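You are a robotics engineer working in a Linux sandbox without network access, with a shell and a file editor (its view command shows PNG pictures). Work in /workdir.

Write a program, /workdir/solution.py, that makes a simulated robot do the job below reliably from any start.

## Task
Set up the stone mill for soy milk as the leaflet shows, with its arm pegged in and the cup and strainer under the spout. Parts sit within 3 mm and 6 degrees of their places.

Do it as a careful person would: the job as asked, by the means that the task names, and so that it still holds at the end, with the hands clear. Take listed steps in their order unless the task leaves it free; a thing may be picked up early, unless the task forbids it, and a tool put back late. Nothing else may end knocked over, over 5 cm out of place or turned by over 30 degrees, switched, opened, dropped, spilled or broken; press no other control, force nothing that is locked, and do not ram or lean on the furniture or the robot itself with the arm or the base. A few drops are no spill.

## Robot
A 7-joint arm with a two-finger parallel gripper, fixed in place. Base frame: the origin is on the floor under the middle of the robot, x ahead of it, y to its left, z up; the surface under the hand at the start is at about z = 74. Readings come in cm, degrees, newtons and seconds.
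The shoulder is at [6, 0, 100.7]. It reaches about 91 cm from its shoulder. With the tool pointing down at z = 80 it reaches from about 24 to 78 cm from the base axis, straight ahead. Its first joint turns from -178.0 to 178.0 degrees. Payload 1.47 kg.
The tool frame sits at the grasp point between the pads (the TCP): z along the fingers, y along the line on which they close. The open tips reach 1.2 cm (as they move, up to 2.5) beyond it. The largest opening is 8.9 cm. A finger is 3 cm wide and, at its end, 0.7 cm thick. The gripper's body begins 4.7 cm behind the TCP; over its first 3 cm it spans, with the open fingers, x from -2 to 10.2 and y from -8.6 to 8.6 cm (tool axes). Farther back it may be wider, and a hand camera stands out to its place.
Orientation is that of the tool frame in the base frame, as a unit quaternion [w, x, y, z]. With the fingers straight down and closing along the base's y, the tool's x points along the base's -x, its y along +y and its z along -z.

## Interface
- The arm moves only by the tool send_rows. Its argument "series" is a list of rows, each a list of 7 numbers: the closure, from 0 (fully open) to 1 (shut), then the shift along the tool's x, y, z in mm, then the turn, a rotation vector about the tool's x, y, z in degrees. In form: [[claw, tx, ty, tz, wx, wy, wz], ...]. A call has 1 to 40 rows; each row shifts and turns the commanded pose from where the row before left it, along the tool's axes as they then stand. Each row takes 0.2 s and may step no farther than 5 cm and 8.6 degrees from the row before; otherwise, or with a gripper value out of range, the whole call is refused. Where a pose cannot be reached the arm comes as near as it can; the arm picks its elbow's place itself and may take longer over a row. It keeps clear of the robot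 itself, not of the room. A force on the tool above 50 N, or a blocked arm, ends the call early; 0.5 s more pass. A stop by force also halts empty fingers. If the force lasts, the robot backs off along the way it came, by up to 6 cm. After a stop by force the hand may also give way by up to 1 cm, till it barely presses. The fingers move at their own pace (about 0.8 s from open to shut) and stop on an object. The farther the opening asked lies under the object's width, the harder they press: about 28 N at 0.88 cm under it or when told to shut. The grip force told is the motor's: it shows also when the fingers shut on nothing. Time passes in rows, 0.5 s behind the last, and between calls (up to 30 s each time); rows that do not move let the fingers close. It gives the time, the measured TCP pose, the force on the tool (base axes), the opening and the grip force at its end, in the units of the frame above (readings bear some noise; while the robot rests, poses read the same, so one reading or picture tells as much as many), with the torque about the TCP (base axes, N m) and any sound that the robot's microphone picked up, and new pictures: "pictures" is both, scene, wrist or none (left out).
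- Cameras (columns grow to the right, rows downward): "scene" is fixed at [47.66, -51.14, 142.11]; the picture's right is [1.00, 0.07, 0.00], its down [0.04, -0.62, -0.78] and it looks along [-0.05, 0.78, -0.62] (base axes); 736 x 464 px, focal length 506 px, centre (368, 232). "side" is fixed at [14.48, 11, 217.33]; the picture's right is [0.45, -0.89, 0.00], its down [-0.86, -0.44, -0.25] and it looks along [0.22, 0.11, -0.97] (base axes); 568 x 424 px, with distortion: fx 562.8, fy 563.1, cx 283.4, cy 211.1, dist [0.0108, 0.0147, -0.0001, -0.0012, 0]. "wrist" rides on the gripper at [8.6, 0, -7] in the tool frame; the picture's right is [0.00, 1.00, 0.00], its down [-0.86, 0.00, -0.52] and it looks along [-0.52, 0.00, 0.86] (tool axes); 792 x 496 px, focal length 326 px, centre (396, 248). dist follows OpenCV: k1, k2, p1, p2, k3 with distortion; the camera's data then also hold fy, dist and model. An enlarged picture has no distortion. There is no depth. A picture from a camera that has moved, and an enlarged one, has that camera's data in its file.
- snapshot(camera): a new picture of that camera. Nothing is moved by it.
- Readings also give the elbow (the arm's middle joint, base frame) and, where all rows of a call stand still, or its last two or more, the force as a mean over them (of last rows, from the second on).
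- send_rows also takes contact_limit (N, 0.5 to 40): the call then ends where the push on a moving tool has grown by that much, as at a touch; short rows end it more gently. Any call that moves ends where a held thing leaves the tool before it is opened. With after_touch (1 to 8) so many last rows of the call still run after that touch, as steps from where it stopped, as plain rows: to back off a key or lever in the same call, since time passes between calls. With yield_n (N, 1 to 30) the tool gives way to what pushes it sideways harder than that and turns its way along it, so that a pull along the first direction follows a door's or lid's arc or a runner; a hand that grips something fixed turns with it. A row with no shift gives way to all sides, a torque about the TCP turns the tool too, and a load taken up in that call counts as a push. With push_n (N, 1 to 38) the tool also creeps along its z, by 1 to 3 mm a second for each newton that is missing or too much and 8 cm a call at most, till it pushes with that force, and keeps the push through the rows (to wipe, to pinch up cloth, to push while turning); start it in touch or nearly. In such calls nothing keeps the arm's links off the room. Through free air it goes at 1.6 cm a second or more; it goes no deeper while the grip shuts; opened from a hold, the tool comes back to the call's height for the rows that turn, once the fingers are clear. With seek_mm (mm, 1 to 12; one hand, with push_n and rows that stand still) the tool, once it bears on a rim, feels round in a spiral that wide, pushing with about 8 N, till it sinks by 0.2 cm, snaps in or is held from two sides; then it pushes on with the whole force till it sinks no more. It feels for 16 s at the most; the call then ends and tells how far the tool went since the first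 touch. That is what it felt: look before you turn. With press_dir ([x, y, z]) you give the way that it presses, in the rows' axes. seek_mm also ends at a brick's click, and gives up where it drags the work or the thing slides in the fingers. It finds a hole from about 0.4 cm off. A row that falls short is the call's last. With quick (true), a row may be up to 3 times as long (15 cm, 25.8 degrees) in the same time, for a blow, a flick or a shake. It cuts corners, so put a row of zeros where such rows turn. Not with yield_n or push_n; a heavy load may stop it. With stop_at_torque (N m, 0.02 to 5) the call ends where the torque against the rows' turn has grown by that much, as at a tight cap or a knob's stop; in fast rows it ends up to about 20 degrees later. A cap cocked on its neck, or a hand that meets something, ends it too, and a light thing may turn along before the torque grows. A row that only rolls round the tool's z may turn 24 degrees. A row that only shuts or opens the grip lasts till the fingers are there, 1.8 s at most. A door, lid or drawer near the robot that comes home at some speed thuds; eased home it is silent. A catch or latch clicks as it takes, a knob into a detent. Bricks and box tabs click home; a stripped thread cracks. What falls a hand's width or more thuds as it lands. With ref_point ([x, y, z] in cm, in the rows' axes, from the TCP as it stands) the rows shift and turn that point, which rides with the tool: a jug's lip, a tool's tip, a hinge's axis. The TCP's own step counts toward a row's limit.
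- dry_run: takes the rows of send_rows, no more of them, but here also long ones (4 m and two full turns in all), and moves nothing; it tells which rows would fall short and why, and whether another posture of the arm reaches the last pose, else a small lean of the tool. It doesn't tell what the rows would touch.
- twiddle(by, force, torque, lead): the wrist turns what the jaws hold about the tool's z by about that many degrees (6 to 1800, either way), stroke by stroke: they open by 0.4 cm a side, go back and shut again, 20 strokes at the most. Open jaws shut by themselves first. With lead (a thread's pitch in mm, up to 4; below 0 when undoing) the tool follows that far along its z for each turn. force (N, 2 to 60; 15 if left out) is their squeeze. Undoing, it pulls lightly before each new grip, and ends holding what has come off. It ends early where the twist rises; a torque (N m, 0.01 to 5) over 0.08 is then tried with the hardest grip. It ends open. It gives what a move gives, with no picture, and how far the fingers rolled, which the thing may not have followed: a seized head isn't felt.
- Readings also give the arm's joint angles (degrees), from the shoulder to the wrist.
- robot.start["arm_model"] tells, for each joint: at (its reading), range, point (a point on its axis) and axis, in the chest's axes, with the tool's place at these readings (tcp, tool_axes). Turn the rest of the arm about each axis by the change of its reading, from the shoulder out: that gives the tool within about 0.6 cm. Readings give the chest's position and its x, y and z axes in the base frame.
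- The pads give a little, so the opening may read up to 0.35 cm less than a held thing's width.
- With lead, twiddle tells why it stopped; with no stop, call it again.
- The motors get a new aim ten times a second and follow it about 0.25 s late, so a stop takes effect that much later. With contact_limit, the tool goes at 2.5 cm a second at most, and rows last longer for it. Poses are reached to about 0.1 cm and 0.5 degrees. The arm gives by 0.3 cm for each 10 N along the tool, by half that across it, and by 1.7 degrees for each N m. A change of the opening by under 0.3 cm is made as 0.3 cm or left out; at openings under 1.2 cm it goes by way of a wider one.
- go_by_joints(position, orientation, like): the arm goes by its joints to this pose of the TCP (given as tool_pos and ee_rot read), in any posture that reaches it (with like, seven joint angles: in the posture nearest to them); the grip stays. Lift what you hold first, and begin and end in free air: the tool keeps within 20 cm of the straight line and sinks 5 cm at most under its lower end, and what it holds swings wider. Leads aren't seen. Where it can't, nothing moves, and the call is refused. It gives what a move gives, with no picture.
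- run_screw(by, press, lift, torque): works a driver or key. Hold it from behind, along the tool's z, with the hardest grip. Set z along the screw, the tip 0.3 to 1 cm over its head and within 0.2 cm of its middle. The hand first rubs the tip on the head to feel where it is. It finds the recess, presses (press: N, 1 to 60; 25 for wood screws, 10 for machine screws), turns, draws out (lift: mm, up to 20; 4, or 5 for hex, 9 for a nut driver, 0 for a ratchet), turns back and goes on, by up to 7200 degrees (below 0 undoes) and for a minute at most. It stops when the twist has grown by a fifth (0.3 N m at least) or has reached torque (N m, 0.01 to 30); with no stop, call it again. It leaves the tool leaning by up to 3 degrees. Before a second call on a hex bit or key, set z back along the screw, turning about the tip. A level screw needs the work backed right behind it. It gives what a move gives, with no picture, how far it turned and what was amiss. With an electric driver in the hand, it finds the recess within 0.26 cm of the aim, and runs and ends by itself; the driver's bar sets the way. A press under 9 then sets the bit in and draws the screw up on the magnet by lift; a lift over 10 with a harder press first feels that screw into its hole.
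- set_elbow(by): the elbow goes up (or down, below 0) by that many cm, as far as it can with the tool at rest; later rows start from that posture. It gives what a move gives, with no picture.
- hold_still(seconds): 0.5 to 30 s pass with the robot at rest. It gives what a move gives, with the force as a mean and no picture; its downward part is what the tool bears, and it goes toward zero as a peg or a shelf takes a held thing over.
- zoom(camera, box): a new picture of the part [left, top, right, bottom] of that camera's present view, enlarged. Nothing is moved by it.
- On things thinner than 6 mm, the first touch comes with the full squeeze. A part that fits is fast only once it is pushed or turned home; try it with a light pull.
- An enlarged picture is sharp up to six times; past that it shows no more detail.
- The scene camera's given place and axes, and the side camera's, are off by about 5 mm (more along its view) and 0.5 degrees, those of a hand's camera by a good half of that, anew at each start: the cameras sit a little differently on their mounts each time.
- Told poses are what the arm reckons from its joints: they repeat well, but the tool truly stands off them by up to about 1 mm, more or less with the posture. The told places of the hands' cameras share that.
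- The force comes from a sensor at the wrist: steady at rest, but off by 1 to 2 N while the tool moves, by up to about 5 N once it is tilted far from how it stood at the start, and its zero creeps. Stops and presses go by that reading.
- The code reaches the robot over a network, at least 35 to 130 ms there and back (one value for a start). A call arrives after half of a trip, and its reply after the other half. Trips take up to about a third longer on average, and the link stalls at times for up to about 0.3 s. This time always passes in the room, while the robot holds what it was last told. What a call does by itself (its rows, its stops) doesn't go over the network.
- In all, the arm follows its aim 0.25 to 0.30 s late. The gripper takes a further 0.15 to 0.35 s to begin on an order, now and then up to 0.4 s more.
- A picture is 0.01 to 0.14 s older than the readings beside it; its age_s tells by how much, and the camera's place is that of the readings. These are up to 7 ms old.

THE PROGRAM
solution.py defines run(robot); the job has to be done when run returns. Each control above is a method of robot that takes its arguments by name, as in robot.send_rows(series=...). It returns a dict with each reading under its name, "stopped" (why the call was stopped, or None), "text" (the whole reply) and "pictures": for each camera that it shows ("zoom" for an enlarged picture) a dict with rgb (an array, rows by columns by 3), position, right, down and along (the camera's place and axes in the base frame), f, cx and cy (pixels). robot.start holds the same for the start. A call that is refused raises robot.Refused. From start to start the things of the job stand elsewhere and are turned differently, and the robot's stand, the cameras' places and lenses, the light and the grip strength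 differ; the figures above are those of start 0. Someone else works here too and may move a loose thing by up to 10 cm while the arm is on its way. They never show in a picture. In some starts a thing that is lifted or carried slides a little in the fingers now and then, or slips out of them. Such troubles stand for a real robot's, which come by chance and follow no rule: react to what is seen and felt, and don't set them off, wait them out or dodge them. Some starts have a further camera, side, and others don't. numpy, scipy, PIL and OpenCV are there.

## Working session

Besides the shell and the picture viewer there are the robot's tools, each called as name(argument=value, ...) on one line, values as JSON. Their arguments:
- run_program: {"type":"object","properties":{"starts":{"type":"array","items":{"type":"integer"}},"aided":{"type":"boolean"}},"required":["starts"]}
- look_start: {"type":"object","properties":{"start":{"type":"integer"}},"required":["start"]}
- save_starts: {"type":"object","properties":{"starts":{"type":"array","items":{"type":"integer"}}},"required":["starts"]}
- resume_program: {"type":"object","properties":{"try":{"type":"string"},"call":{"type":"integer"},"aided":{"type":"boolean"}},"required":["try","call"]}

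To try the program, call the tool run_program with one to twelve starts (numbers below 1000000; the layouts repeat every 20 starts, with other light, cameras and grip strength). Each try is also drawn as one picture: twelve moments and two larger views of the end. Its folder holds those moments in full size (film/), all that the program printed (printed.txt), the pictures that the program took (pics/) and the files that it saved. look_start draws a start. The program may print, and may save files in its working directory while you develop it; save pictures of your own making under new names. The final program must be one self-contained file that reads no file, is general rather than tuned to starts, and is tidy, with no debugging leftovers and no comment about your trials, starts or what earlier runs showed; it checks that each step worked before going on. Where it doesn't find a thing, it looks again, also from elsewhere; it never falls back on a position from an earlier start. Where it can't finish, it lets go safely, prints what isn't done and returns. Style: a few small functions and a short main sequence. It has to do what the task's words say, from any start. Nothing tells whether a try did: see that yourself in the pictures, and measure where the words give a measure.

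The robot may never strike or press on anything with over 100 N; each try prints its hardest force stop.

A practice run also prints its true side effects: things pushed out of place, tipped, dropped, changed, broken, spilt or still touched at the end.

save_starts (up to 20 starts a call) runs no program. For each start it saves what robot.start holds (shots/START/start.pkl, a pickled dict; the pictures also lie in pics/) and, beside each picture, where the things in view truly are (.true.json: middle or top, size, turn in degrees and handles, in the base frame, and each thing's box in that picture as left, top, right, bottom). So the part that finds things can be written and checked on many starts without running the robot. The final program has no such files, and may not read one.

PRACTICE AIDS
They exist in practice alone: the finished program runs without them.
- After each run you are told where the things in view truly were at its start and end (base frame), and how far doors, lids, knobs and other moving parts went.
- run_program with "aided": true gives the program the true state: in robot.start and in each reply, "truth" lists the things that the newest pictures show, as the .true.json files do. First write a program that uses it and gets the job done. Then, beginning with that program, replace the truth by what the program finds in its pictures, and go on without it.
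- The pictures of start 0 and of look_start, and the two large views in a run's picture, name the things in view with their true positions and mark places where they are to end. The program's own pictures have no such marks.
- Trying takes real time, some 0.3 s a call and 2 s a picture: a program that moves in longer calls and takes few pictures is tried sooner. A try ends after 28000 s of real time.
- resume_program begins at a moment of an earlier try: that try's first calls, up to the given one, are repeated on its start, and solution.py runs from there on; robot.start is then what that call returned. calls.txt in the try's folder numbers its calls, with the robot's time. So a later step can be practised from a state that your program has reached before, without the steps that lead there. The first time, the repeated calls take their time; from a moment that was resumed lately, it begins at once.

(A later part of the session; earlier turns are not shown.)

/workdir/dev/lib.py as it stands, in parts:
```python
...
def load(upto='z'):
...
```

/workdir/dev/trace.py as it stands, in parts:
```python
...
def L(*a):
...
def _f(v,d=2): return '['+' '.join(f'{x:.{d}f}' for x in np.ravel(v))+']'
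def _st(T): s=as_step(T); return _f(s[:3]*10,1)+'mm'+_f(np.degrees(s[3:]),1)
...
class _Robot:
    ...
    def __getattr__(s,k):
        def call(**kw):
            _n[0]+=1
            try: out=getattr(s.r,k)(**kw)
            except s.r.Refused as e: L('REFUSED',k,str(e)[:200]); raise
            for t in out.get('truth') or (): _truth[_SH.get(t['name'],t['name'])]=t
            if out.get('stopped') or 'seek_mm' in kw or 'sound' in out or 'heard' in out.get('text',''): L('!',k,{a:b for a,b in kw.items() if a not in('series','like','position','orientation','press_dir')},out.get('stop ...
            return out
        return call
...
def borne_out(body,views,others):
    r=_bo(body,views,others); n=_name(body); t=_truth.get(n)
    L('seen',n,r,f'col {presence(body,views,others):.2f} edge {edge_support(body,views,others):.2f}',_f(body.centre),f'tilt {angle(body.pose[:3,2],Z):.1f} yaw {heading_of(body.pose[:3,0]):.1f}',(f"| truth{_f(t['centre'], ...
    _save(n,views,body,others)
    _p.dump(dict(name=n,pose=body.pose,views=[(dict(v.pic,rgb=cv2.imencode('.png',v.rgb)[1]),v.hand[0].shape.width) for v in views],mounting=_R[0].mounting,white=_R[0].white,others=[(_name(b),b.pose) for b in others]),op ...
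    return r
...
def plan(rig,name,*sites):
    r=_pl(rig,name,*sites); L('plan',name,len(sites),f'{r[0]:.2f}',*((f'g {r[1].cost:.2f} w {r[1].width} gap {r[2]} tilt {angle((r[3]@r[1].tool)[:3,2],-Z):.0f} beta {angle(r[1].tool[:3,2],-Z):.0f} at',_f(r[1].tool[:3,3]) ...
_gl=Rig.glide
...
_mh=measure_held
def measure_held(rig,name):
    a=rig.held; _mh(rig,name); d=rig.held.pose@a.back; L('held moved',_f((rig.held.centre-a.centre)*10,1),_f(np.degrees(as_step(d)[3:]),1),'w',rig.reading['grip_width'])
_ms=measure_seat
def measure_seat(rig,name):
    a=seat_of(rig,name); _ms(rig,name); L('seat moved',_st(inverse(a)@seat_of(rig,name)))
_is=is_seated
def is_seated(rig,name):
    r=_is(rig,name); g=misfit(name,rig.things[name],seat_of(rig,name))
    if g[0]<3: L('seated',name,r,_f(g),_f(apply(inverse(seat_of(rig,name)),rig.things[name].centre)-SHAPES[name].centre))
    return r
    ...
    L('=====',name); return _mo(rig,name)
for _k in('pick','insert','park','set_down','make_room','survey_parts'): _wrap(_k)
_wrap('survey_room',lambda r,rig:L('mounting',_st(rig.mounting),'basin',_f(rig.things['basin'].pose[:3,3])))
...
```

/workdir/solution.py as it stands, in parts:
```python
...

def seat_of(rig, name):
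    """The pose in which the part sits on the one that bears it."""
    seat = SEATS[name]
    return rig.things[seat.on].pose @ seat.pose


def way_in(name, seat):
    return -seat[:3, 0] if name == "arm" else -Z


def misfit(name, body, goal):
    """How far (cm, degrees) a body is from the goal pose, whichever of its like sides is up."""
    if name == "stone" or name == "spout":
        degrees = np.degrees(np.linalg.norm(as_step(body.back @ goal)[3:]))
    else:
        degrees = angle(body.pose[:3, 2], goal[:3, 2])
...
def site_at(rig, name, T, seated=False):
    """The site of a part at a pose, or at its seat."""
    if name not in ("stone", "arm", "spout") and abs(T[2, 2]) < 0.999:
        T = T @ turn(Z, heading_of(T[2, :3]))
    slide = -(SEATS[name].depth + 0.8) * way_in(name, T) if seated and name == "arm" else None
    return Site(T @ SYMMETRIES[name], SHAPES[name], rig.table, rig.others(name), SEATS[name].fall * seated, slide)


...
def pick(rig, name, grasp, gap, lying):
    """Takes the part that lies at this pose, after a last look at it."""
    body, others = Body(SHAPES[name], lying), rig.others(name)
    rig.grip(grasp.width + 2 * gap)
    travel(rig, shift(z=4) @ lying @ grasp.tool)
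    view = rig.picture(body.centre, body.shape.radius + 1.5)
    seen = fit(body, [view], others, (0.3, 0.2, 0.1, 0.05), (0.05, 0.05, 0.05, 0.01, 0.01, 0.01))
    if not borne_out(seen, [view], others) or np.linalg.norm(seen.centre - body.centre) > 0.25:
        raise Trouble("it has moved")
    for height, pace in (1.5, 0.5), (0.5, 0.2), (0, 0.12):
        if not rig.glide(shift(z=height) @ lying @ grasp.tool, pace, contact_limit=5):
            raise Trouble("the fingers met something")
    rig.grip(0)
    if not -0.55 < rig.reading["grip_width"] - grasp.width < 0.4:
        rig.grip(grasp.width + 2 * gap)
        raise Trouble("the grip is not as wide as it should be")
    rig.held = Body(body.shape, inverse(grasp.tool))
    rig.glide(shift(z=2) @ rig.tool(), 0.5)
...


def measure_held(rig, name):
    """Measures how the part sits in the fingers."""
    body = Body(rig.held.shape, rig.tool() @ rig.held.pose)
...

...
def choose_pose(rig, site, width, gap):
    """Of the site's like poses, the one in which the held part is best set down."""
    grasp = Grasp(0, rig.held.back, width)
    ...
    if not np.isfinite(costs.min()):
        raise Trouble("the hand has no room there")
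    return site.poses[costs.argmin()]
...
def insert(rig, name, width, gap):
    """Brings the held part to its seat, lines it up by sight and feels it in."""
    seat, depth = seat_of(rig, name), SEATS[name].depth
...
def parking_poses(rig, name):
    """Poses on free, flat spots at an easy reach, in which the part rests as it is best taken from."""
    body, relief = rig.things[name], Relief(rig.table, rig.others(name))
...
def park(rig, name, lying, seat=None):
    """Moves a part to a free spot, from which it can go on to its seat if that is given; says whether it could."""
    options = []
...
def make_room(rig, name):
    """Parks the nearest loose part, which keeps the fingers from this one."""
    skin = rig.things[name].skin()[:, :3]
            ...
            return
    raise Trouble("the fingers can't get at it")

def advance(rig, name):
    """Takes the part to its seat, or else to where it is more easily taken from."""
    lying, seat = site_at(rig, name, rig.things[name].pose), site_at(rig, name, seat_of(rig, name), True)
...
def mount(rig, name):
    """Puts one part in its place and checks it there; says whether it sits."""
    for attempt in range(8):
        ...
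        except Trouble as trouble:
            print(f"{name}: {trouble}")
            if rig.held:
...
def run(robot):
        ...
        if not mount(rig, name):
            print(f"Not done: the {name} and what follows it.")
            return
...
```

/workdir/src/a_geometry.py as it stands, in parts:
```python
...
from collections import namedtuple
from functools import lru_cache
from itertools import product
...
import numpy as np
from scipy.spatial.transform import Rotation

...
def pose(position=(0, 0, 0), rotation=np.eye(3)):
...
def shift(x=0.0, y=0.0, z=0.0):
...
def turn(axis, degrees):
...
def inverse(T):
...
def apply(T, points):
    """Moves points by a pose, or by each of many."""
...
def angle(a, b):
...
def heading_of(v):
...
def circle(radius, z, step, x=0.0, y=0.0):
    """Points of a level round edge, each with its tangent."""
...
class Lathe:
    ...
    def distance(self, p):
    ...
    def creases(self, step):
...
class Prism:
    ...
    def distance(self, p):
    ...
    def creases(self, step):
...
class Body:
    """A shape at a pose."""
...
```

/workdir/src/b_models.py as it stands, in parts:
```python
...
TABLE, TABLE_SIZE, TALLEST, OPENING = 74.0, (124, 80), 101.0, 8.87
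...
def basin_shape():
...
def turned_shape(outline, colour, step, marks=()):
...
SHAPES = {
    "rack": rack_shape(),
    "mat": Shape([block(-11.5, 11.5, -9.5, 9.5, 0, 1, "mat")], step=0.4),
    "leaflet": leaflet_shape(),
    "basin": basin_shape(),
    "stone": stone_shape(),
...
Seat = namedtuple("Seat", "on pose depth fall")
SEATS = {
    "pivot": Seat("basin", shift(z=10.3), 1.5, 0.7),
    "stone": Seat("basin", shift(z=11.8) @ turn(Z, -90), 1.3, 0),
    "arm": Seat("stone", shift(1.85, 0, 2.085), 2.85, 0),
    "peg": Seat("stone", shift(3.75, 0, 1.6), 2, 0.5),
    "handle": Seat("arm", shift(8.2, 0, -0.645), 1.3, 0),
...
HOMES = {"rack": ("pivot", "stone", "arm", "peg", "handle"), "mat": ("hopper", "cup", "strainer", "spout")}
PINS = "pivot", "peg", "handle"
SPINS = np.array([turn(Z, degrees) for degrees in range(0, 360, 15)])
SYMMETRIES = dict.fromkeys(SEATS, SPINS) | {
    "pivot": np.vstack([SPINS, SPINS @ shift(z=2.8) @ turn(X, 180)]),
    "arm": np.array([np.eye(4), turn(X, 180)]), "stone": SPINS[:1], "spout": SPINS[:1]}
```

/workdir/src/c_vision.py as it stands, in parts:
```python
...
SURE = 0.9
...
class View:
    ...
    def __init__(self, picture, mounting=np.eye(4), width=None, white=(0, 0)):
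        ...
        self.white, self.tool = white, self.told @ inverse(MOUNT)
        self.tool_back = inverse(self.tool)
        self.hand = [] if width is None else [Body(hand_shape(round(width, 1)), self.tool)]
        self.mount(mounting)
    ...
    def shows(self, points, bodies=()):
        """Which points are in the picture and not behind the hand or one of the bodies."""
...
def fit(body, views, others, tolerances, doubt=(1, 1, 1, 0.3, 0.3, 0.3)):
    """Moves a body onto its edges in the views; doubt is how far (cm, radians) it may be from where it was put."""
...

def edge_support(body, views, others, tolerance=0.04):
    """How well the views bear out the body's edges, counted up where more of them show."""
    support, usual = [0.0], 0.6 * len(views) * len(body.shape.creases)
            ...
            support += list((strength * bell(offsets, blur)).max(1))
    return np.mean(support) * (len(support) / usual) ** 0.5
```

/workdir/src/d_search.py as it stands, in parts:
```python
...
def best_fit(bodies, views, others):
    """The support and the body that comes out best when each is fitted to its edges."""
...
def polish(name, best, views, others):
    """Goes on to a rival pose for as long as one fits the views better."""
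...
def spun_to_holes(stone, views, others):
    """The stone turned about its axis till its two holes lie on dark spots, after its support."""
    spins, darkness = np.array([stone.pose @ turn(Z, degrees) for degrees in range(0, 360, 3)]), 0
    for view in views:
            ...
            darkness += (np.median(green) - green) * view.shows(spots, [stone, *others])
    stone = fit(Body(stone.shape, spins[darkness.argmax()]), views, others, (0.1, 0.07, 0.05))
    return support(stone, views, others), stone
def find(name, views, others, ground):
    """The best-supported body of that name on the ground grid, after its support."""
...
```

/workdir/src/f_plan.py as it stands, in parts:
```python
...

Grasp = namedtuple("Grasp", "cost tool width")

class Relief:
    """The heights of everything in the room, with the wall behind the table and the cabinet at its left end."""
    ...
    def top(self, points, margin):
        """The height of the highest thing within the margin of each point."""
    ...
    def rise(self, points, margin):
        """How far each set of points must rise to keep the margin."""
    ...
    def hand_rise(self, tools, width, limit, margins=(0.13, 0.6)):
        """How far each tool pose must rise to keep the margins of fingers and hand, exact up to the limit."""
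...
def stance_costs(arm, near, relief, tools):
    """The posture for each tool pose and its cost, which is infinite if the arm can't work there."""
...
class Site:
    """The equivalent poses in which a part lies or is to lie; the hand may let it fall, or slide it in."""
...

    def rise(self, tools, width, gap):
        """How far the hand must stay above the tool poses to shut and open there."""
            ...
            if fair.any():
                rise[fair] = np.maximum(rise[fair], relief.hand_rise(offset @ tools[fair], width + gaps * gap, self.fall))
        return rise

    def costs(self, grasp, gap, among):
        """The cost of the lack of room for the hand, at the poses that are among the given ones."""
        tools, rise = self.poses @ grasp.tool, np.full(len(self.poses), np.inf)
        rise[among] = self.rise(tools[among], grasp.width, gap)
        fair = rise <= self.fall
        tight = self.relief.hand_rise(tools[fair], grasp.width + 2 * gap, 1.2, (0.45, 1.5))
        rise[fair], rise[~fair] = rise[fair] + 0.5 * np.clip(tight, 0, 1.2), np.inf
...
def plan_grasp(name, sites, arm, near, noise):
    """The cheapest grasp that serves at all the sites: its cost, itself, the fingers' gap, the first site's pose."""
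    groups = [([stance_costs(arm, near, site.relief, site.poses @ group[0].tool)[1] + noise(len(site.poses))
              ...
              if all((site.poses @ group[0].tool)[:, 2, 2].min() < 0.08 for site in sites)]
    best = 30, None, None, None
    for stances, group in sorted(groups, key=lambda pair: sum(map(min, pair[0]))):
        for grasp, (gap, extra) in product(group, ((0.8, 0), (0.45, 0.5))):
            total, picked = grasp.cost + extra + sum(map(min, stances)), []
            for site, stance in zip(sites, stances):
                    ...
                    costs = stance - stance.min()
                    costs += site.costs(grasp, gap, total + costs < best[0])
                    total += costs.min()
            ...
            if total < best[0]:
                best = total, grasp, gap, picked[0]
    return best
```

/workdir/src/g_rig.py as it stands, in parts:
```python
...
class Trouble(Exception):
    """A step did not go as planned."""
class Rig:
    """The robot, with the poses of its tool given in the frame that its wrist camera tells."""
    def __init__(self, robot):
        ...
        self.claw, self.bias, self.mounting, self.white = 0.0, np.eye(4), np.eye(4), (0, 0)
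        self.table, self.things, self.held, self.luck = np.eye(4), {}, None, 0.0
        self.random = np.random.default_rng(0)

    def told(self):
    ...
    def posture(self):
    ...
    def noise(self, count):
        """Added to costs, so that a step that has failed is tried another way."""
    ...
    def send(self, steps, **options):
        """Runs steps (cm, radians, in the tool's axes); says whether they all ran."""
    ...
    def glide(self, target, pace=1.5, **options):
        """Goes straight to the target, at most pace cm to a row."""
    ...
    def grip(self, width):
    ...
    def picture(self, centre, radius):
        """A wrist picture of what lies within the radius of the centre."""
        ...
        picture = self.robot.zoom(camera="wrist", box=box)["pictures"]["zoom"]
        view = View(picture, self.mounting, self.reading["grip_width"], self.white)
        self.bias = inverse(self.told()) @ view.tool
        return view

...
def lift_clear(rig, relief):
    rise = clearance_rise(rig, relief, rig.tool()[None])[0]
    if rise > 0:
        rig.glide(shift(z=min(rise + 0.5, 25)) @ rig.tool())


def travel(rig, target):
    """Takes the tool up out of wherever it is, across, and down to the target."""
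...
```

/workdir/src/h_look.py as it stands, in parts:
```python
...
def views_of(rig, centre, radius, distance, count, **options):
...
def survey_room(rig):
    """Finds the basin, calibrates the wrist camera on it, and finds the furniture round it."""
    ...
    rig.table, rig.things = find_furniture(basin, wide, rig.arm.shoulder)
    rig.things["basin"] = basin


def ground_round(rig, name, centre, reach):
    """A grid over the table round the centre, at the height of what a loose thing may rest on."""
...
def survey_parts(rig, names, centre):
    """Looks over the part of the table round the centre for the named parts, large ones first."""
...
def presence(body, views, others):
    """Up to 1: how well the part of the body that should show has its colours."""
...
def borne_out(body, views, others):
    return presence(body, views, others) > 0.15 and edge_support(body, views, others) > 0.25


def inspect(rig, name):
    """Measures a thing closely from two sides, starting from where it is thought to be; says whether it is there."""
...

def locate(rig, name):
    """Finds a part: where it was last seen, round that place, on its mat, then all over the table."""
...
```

View /workdir/runs/010_start3/film.png

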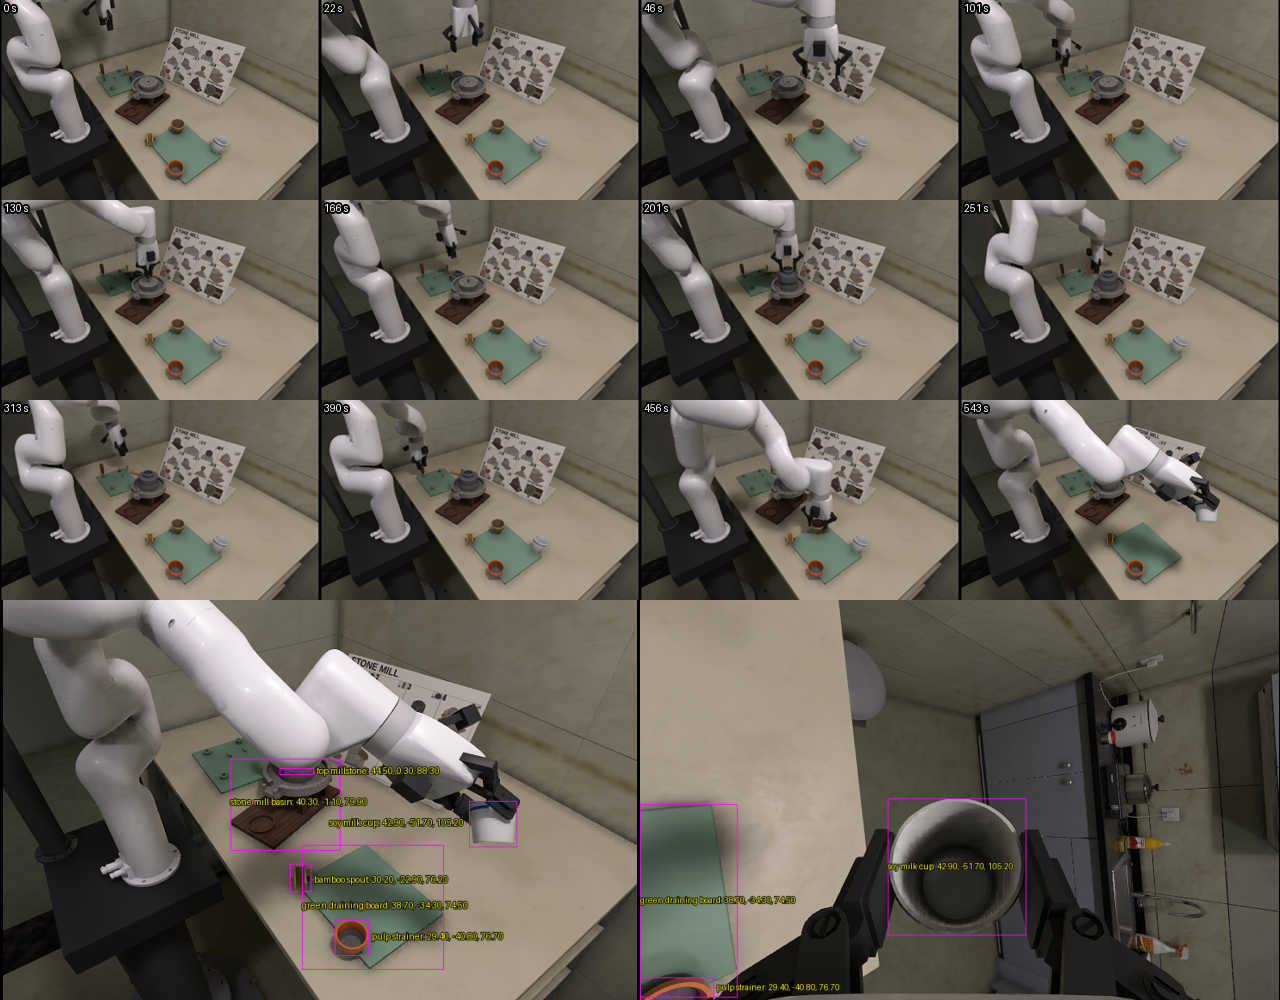

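```bash
cd /workdir && python3 - <<'E'
s=open('src/d_search.py').read()
s=s.replace('''    stone = fit(Body(stone.shape, spins[darkness.argmax()]), views, others, (0.1, 0.07, 0.05))''','''    best = gaussian_filter1d(darkness, 4, mode="wrap").argmax()
    stone = fit(Body(stone.shape, spins[best]), views, others, (0.15, 0.1, 0.07, 0.05, 0.04))''')
s=s.replace("for degrees in range(0, 360, 3)]), 0","for degrees in range(360)]), 0")
open('src/d_search.py','w').write(s)
s=open('src/a_geometry.py').read()
s=s.replace("from scipy.spatial","from scipy.ndimage import gaussian_filter1d\nfrom scipy.spatial")
open('src/a_geometry.py','w').write(s)
s=open('src/c_vision.py').read()
s=s.replace('''def edge_support(body, views, others, tolerance=0.04):
    """How well the views bear out the body's edges, counted up where more of them show."""''','''def edge_support(body, views, others, tolerance=0.04, power=0.5):
    """How well the views bear out the body's edges, counted up by a power of the share of them that shows."""''')
s=s.replace("(len(support) / usual) ** 0.5","(len(support) / usual) ** power")
open('src/c_vision.py','w').write(s)

s=open('src/g_rig.py').read()
s=s.replace('''        self.bias = inverse(self.told()) @ view.tool
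''','''        view.hand += [Body(self.held.shape, view.tool @ self.held.pose)] if self.held else []
        self.bias = inverse(self.told()) @ view.tool
''')
s=s.replace('''        self.table, self.things, self.held, self.luck = np.eye(4), {}, None, 0.0
''','''        self.table, self.things, self.luck = np.eye(4), {}, 0.0
        self.held, self.held_name, self.grasp = None, None, None
''')
open('src/g_rig.py','w').write(s)

s=open('src/b_models.py').read()
s=s.replace('''    "basin": basin_shape(),''','''    "robot": turned_shape([(0, 0), (8, 0), (8, 34), (0, 34)], "china", 1),
    "basin": basin_shape(),''')
open('src/b_models.py','w').write(s)

s=open('src/f_plan.py').read()
s=s.replace('Grasp = namedtuple("Grasp", "cost tool width")','Grasp = namedtuple("Grasp", "cost tool width gap", defaults=[0.8])')
s=s.replace("def rise(self, tools, width, gap):","def rise(self, tools, grasp):")
s=s.replace("rise[fair] = np.maximum(rise[fair], relief.hand_rise(offset @ tools[fair], width + gaps * gap, self.fall))","""width = grasp.width + gaps * grasp.gap
                rise[fair] = np.maximum(rise[fair], relief.hand_rise(offset @ tools[fair], width, self.fall))""")
s=s.replace("def costs(self, grasp, gap, among):","def costs(self, grasp, among):")
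s=s.replace("self.rise(tools[among], grasp.width, gap)","self.rise(tools[among], grasp)")
s=s.replace("grasp.width + 2 * gap, 1.2","grasp.width + 2 * grasp.gap, 1.2")
s=s.replace("its cost, itself, the fingers' gap, the first site's pose.","its cost, itself, and the first site's pose.")
s=s.replace("best = 30, None, None, None","best = 30, None, None")
s=s.replace('''        for grasp, (gap, extra) in product(group, ((0.8, 0), (0.45, 0.5))):
            total, picked = grasp.cost + extra + sum(map(min, stances)), []''','''        for grasp in group + [grasp._replace(cost=grasp.cost + 0.5, gap=0.45) for grasp in group]:
            total, picked = grasp.cost + sum(map(min, stances)), []''')
s=s.replace("site.costs(grasp, gap, total","site.costs(grasp, total")
s=s.replace("best = total, grasp, gap, picked[0]","best = total, grasp, picked[0]")
open('src/f_plan.py','w').write(s)

s=open('src/h_look.py').read()
s=s.replace('''    rig.things["basin"] = basin
''','''    rig.things.update(basin=basin, robot=Body(SHAPES["robot"], shift(*rig.arm.shoulder[:2], TABLE)))
''')
s=s.replace('''    return presence(body, views, others) > 0.15 and edge_support(body, views, others) > 0.25''','''    edges = edge_support(body, views, others, power=0)
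    return edges > 0.25 and edges + presence(body, views, others) > 0.6''')
a=s.index('def inspect'); b=s.index('def locate')
s=s[:a]+'''def refit_bearer(rig, name, views):
    """Measures anew the thing that bears the named part; says whether it is where it was."""
    on = SEATS[name].on
    body = fit(rig.things[on], views, rig.others(on), (0.3, 0.2, 0.1, 0.07, 0.05, 0.03), (0.1, 0.1, 0.05, 0.002, 0.002, 0.02))
    there = borne_out(body, views, rig.others(on))
    if there:
        rig.things[on] = body
    return there


def inspect(rig, name):
    """Measures a thing closely from two sides, starting from where it is thought to be; says whether it is there."""
    body, others = rig.things[name], rig.others(name)
    mounted = name in SEATS and SEATS[name].on in rig.things and misfit(rig, name)[0] < 2
    radius = max(body.shape.radius + 2, 6 * mounted)
    views = views_of(rig, body.centre, radius, 17 + 1.2 * body.shape.radius, 2, name=name)
    body = polish(name, best_fit([body], views, others), views, others)[1]
    if not borne_out(body, views, others):
        strength, body = find(name, views, others, ground_round(rig, name, rig.things[name].centre, 6))
        if strength < SURE:
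            return False
    rig.things[name] = body
    if mounted:
        refit_bearer(rig, name, views)
    return True


'''+s[b:]
s=s.replace('''def refit_bearer''','''def seat_of(rig, name):
    """The pose in which the part sits on the one that bears it."""
    return rig.things[SEATS[name].on].pose @ SEATS[name].pose


def misfit(rig, name):
    """How far (cm, degrees) a part is from its seat, whichever of its like sides is up."""
    body, seat = rig.things[name], seat_of(rig, name)
    tilt, turned = (angle(body.pose[:3, axis], seat[:3, axis]) for axis in (2, 0))
    if name in ("pivot", "arm"):
        tilt = min(tilt, 180 - tilt)
    return np.linalg.norm(body.centre - apply(seat, body.shape.centre)), max(tilt, turned * (name not in ROUND))


def refit_bearer''')
open('src/h_look.py','w').write(s)
s=open('src/b_models.py').read()
s=s.replace('PINS = "pivot", "peg", "handle"\n','PINS = "pivot", "peg", "handle"\nROUND = *PINS, "hopper", "cup", "strainer"\n')
s=s.replace('"pivot": Seat("basin", shift(z=10.3), 1.5, 0.7)','"pivot": Seat("basin", shift(z=10.25), 1.55, 0.7)')
open('src/b_models.py','w').write(s)
E
cat > src/i_work.py <<'E'


# ---------------------------------------------------------------- handling parts

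def way_in(name, seat):
    return -seat[:3, 0] if name == "arm" else -Z


def is_seated(rig, name):
    gap, degrees = misfit(rig, name)
    return gap < (0.2 if name == "arm" else 0.3) and degrees < (10 if name == "stone" else 5)


def site_at(rig, name, T, seated=False):
    """The site of a part at a pose, or at its seat."""
    if name in ROUND and abs(T[2, 2]) < 0.999:
        T = T @ turn(Z, heading_of(T[2, :3]))
    slide = -(SEATS[name].depth + 0.8) * way_in(name, T) if seated and name == "arm" else None
    return Site(T @ SYMMETRIES[name], SHAPES[name], rig.table, rig.others(name), SEATS[name].fall * seated, slide)


def plan(rig, name, *sites):
    return plan_grasp(name, sites, rig.arm, rig.posture(), rig.noise)


def take_hold(rig, name, grasp, lying):
    """Shuts the fingers on the part that lies at this pose, after a last look at it."""
    body, others = Body(SHAPES[name], lying), rig.others(name)
    rig.grip(grasp.width + 2 * grasp.gap)
    travel(rig, shift(z=4) @ lying @ grasp.tool)
    view = rig.picture(body.centre, body.shape.radius + 1.5)
    seen = fit(body, [view], others, (0.3, 0.2, 0.1, 0.05), (0.05, 0.05, 0.05, 0.005, 0.005, 0.005))
    if not borne_out(seen, [view], others) or np.linalg.norm(seen.centre - body.centre) > 0.35:
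        raise Trouble("it has moved")
    tool = seen.pose @ grasp.tool
    for height, pace in (1.5, 0.5), (0.5, 0.2), (0, 0.1):
        if not rig.glide(shift(z=height) @ tool, pace, contact_limit=4) and rig.tool()[2, 3] > tool[2, 3] + 0.2:
            raise Trouble("the fingers met something")
    rig.grip(0)
    if not -0.55 < rig.reading["grip_width"] - grasp.width < 0.4:
        rig.grip(grasp.width + 2 * grasp.gap)
        raise Trouble("the grip is not as wide as it should be")
    rig.held, rig.held_name, rig.grasp = Body(body.shape, inverse(grasp.tool)), name, grasp
    del rig.things[name]


def let_go(rig):
    rig.things[rig.held_name] = Body(rig.held.shape, rig.tool() @ rig.held.pose)
    rig.held = None
    rig.grip(rig.grasp.width + 2 * rig.grasp.gap)
    rig.glide(shift(z=3) @ rig.tool(), 0.6)


def measure_held(rig):
    """Measures how the part sits in the fingers."""
    view = rig.picture(apply(rig.tool(), rig.held.centre), rig.held.shape.radius + 1)
    body, others = view.hand.pop(), rig.others()
    body = fit(body, [view], others, (0.3, 0.2, 0.15, 0.1, 0.07, 0.05, 0.03), (0.1, 0.1, 0.1, 0.03, 0.03, 0.03))
    if not borne_out(body, [view], others):
        raise Trouble("it has slipped")
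    rig.held = Body(body.shape, inverse(view.tool) @ body.pose)


def choose_pose(rig, site):
    """Of the site's like poses, the one in which the held part is best set down."""
    grasp = rig.grasp._replace(tool=rig.held.back)
    costs = stance_costs(rig.arm, rig.posture(), site.relief, site.poses @ grasp.tool)[1] + rig.noise(len(site.poses))
    costs += site.costs(grasp, np.isfinite(costs))
    if not np.isfinite(costs.min()):
        raise Trouble("the hand has no room there")
    return site.poses[costs.argmin()]


def feel_in(rig, goal, way, depth, slack):
    """Moves the tool along the way to the goal, feeling round for the hole if it meets the rim; says if it got in."""
    for short in 0.5, 0.2:
        rig.glide(pose(-(depth + short) * way) @ goal, 0.1, contact_limit=5)
    rig.glide(pose(slack * way) @ goal, 0.1, contact_limit=4)
    if (goal - rig.tool())[:3, 3] @ way > 0.25:
        rig.send([np.zeros(6)] * 3, push_n=8, seek_mm=3, press_dir=(way @ rig.tool()[:3, :3]).tolist())
    return (goal - rig.tool())[:3, 3] @ way < 0.3


def square_up(rig):
    """With the mill's arm or its handle in the fingers, turns the stone till the arm points as the leaflet shows."""
    stone = rig.things["stone"]
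    arm = rig.things["arm"].pose if "arm" in rig.things else rig.tool() @ rig.held.pose
    swivel = stone.pose @ turn(Z, -heading_of(arm[:3, 0] @ seat_of(rig, "stone")[:3, :3])) @ stone.back
    rig.glide(swivel @ rig.tool(), 0.1, contact_limit=10)
    for name in {"stone", "arm", "peg"} & set(rig.things):
        if misfit(rig, name)[0] < 2:
            rig.things[name] = Body(SHAPES[name], swivel @ rig.things[name].pose)


def insert(rig, name):
    """Brings the held part to its seat, lines it up by sight and feels it in."""
    seat, depth = seat_of(rig, name), SEATS[name].depth
    site, way = site_at(rig, name, seat, True), way_in(name, seat)
    spin = inverse(seat) @ choose_pose(rig, site)

    def tool_at(short):
        return pose(-short * way) @ seat_of(rig, name) @ spin @ rig.held.back

    travel(rig, shift(z=1.5 * (name == "arm")) @ tool_at(depth + 1.5))
    for _ in range(3):
        measure_held(rig)
        if not refit_bearer(rig, name, [rig.picture(seat[:3, 3], 9 if SEATS[name].on == "basin" else 6)]):
            raise Trouble("its seat has moved")
        rig.glide(tool_at(depth + 0.8), 0.3, contact_limit=5)
        measure_held(rig)
        fall = min(site.rise(tool_at(0)[None], rig.grasp)[0], site.fall)
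        if feel_in(rig, tool_at(fall), way, depth - fall, 0 if fall or name == "arm" else 0.3):
            if name == "arm":
                rig.glide(tool_at(0), 0.1, contact_limit=10)
            if name in ("arm", "handle"):
                square_up(rig)
            return let_go(rig)
        rig.glide(pose(-(depth + 1.5) * way) @ tool_at(0), 0.3)
    raise Trouble("it does not go in")


def parking_poses(rig, name):
    """Poses on free, flat spots at an easy reach, in which the part rests as it is best taken from."""
    shape, relief = SHAPES[name], Relief(rig.table, rig.others(name))
    spots = apply(rig.table, np.mgrid[-48:49:3, -31:20:3, :1].reshape(3, -1).T)
    spots[:, 2] = relief.top(spots, 0.45)
    rims = spots[:, None] + circle(shape.radius + 1, 0, 1)[:, :3]
    flat = (abs(relief.top(rims, 0.45) - spots[:, 2:]).max(1) < 0.1) & (spots[:, 2] < TABLE + 1.5)
    crowding = sum(np.minimum(relief.top(spots, margin) - spots[:, 2], 6) for margin in (4, 7.5, 11))
    costs = crowding + abs(np.linalg.norm((spots - rig.arm.shoulder)[:, :2], axis=1) - 48) / 4 + 3 * rig.noise(len(spots))
    costs[~flat] = np.inf
    for _ in range(3):
        spot = spots[costs.argmin()]
        costs[np.linalg.norm(spots - spot, axis=1) < 10] = np.inf
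        inward = turn(Z, heading_of(rig.arm.shoulder - spot))
        lying = [inward @ turn(Z, side) @ turn(Y, 90) for side in (0, 70)]
        for turned in lying if name in PINS else [inward, turn(Z, 90) @ inward] + lying[1:] * (name != "arm"):
            turned = turned @ pose(-shape.centre)
            yield pose(spot + (0.1 - apply(turned, shape.creases[:, :3])[:, 2].min()) * Z) @ turned


def set_down(rig, site):
    """Lowers the held part onto the table till it touches, and lets go."""
    T = choose_pose(rig, site)
    travel(rig, shift(z=2) @ T @ rig.held.back)
    with suppress(Trouble):
        measure_held(rig)
    rig.glide(shift(z=-0.4) @ T @ rig.held.back, 0.1, contact_limit=3)
    let_go(rig)


def park(rig, name, lying, seat=None):
    """Moves a part to a free spot, from which it can go on to its seat if that is given; says whether it could."""
    options = []
    for T in parking_poses(rig, name):
        site = site_at(rig, name, T)
        cost, grasp, start = plan(rig, name, lying, site)
        if grasp:
            options.append((cost + (plan(rig, name, site, seat)[0] if seat else 0), grasp, start, site))
            if options[-1][0] < 9:
                break
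    if options:
        _, grasp, start, site = min(options, key=lambda option: option[0])
        take_hold(rig, name, grasp, start)
        set_down(rig, site)
    return bool(options)


def make_room(rig, name):
    """Parks the nearest loose part, which keeps the fingers from this one."""
    skin = rig.things[name].skin()[:, :3]
    loose = [other for other in list(SEATS)[list(SEATS).index(name) + 1:] if other in rig.things]
    for other in sorted(loose, key=lambda key: rig.things[key].distance(skin, 30).min())[:2]:
        locate(rig, other)
        if park(rig, other, site_at(rig, other, rig.things[other].pose)):
            return
    raise Trouble("the fingers can't get at it")


def adjust(rig, name):
    """Takes the arm or its handle where it sits, and moves it to where it belongs."""
    _, grasp, start = plan(rig, name, site_at(rig, name, rig.things[name].pose))
    if not grasp:
        raise Trouble("the fingers can't get at it")
    take_hold(rig, name, grasp, start)
    if name == "arm":
        seat = seat_of(rig, name)
        rig.glide(pose(seat[:3, 0] * (seat[:3, 0] @ (seat - start)[:3, 3])) @ rig.tool(), 0.1, contact_limit=12)
    square_up(rig)
    let_go(rig)


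def advance(rig, name):
    """Takes the part to its seat, or else to where it is more easily taken from."""
    if name == "arm" and np.less(misfit(rig, name), (2.6, 15)).all():
        return adjust(rig, name)
    lying, seat = site_at(rig, name, rig.things[name].pose), site_at(rig, name, seat_of(rig, name), True)
    cost, grasp, start = plan(rig, name, lying, seat)
    if cost < 5.5 + 2 * rig.luck:
        take_hold(rig, name, grasp, start)
        insert(rig, name)
    elif not plan(rig, name, lying)[1] or not park(rig, name, lying, seat):
        make_room(rig, name)


def empty_hand(rig):
    """After a trouble: notes where a lost part fell, or puts down the one that is still held."""
    if rig.held and rig.reading["grip_width"] < rig.grasp.width / 2:
        rig.held = Body(rig.held.shape, inverse(rig.tool()) @ pose(-Z * (rig.tool()[2, 3] - TABLE - 3)) @ rig.tool() @ rig.held.pose)
        let_go(rig)
    for T in parking_poses(rig, rig.held_name) if rig.held else ():
        with suppress(Trouble):
            return set_down(rig, site_at(rig, rig.held_name, T))


def mount(rig, name):
    """Puts one part in its place and checks it there; says whether it sits."""
    for attempt in range(10):
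        rig.luck = 0.2 * attempt
        try:
            empty_hand(rig)
            locate(rig, name)
            if is_seated(rig, name):
                return True
            advance(rig, name)
        except Trouble as trouble:
            print(f"{name}: {trouble}")
    return False


def run(robot):
    rig = Rig(robot)
    survey_room(rig)
    for mat in "mat", "rack":
        survey_parts(rig, HOMES[mat], rig.things[mat].centre)
    for name in SEATS:
        if not mount(rig, name):
            print(f"Not done: the {name} and what follows it.")
            return
E
python3 - <<'E'
s=open('/workdir/src/a_geometry.py').read()
s=s.replace("from functools","from contextlib import suppress\nfrom functools")
open('/workdir/src/a_geometry.py','w').write(s)
s=open('/workdir/src/c_vision.py').read()
s=s.replace("        self.tool_back = inverse(self.tool)\n","")
open('/workdir/src/c_vision.py','w').write(s)
s=open('/workdir/src/g_rig.py').read()
s=s.replace('''    if rise > 0:
        rig.glide(shift(z=min(rise + 0.5, 25)) @ rig.tool())''','''    if rise > 0:
        rig.glide(shift(z=min(rise + 0.5, 2)) @ rig.tool(), 0.5)
    if rise > 1.5:
        rig.glide(shift(z=min(rise - 1.5, 25)) @ rig.tool())''')
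open('/workdir/src/g_rig.py','w').write(s)
s=open('/workdir/dev/trace.py').read()
s=s.replace("gap {r[2]} tilt {angle((r[3]@","gap {r[1].gap} tilt {angle((r[2]@")
s=s.replace("def measure_held(rig,name):\n    a=rig.held; _mh(rig,name)","def measure_held(rig):\n    a=rig.held; _mh(rig)")
s=s.replace('''_ms=measure_seat
def measure_seat(rig,name):
    a=seat_of(rig,name); _ms(rig,name); L('seat moved',_st(inverse(a)@seat_of(rig,name)))''','''_ms=refit_bearer
def refit_bearer(rig,name,v):
    a=seat_of(rig,name); r=_ms(rig,name,v); L('seat moved',_st(inverse(a)@seat_of(rig,name))); return r
_sw=Rig.swing
def _swing(s,q):
    a=s.posture()
    try: _sw(s,q)
    except s.robot.Refused: L('  from',_f(np.degrees(a),0),'to',_f(np.degrees(q),0)); raise
    if abs(s.posture()-q).max()>.2: L('swing off: from',_f(np.degrees(a),0),'asked',_f(np.degrees(q),0),'got',_f(np.degrees(s.posture()),0))
Rig.swing=_swing''')
s=s.replace("g=misfit(name,rig.things[name],seat_of(rig,name))","g=misfit(rig,name)")
s=s.replace("edge {edge_support(body,views,others):.2f}","edge {edge_support(body,views,others,power=0):.2f}")
s=s.replace("for _k in('pick',","for _k in('take_hold','adjust','square_up',")
s=s.replace("except s.r.Refused as e: L(","except s.r.Refused as e: _n[0]-=1; L(")
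s=s.replace("L('!',k,{a:b for a,b in kw.items() if a not in('series','like','position','orientation','press_dir')},out.get('stopped'),'|',[l for l in out['text'].split('\\n') if not any(l.startswith(x) for x in('clock','tool_pos','ee_rot','joint','elbow','chest','wrist_t','grip_f'))])","L('!',k,*[a for a in kw if a not in('series','like','position','orientation','press_dir')],'|',*[l[:75]+' |' for l in out['text'].split('\\n') if not any(l.startswith(x) for x in('clock','tool_pos','ee_rot','joint','elbow','chest','wrist_t','grip_'))])")
s=s.replace("or 'sound' in out or 'heard' in out.get('text','')","or any(w in out.get('text','') for w in('sound','heard','click','thud'))")
s+='''
def _resume(robot,path,names):
    st=_p.load(open(path,'rb')); robot=_Robot(robot); robot.start=dict(robot.start,**st['start'],pictures={'wrist':st['lens']}); _n[0]=st['call']
    rig=Rig(robot); rig.reading=robot.hold_still(seconds=.5)
    for k in('claw','bias','mounting','white','table'): setattr(rig,k,st[k])
    rig.things={k:Body(SHAPES[k],T) for k,T in st['things'].items()}; rig.things['robot']=Body(SHAPES["robot"], shift(*rig.arm.shoulder[:2], TABLE))
    try:
        for n in names:
            if not mount(rig,n): break
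    except Exception: L(_tb.format_exc()); print(_tb.format_exc()[-600:])
'''
open('/workdir/dev/trace.py','w').write(s)
E
cat > dev/res.sh <<'E'
#!/bin/bash
# usage: res.sh rundir first_part [n parts]  -> builds a resume solution and prints the call number
cd /workdir
echo "def run(robot): k=list(SEATS).index('$2'); _resume(robot,'/workdir/runs/$1/state_$2.pkl',list(SEATS)[k:k+${3:-9}])" > dev/res.py
python3 dev/build.py trace res
python3 -c "import pickle;print('call',pickle.load(open('/workdir/runs/$1/state_$2.pkl','rb'))['call'])"
E
chmod +x dev/res.sh; dev/res.sh 010_start3 cup
```

```text
1638 lines
call 301
```

```bash
cd /workdir && ls && wc -l src/*.py dev/*.py && cat dev/res.sh && ls runs
```

```text
dev
pics
runs
shots
solution.py
src
start0
summ.py
   269 src/a_geometry.py
   152 src/b_models.py
   148 src/c_vision.py
   227 src/d_search.py
    64 src/e_arm.py
   134 src/f_plan.py
   133 src/g_rig.py
   161 src/h_look.py
   239 src/i_work.py
    46 dev/ba.py
    14 dev/build.py
    42 dev/collect_main.py
    26 dev/colours.py
    21 dev/fit_truth.py
    50 dev/lib.py
    40 dev/lib0.py
    91 dev/measure.py
    41 dev/models.py
     8 dev/mont.py
   202 dev/old_geometry.py
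     1 dev/res.py
    19 dev/t1.py
    11 dev/t2.py
    12 dev/t3.py
    32 dev/t4.py
     3 dev/t5.py
    30 dev/test_parts.py
    20 dev/test_plan.py
    17 dev/test_room.py
   106 dev/trace.py
  2359 total
#!/bin/bash
# usage: res.sh rundir first_part [n parts]  -> builds a resume solution and prints the call number
cd /workdir
echo "def run(robot): k=list(SEATS).index('$2'); _resume(robot,'/workdir/runs/$1/state_$2.pkl',list(SEATS)[k:k+${3:-9}])" > dev/res.py
python3 dev/build.py trace res
python3 -c "import pickle;print('call',pickle.load(open('/workdir/runs/$1/state_$2.pkl','rb'))['call'])"
002_start0
003_start6
004_start6
005_start2
006_start2
007_start0
007_start1
007_start2
007_start3
007_start4
007_start5
007_start6
007_start7
007_start8
007_start9
008_start10
008_start11
008_start12
008_start13
008_start14
008_start15
008_start16
008_start17
008_start18
008_start19
009_start3
009_start6
010_start3
010_start6
```

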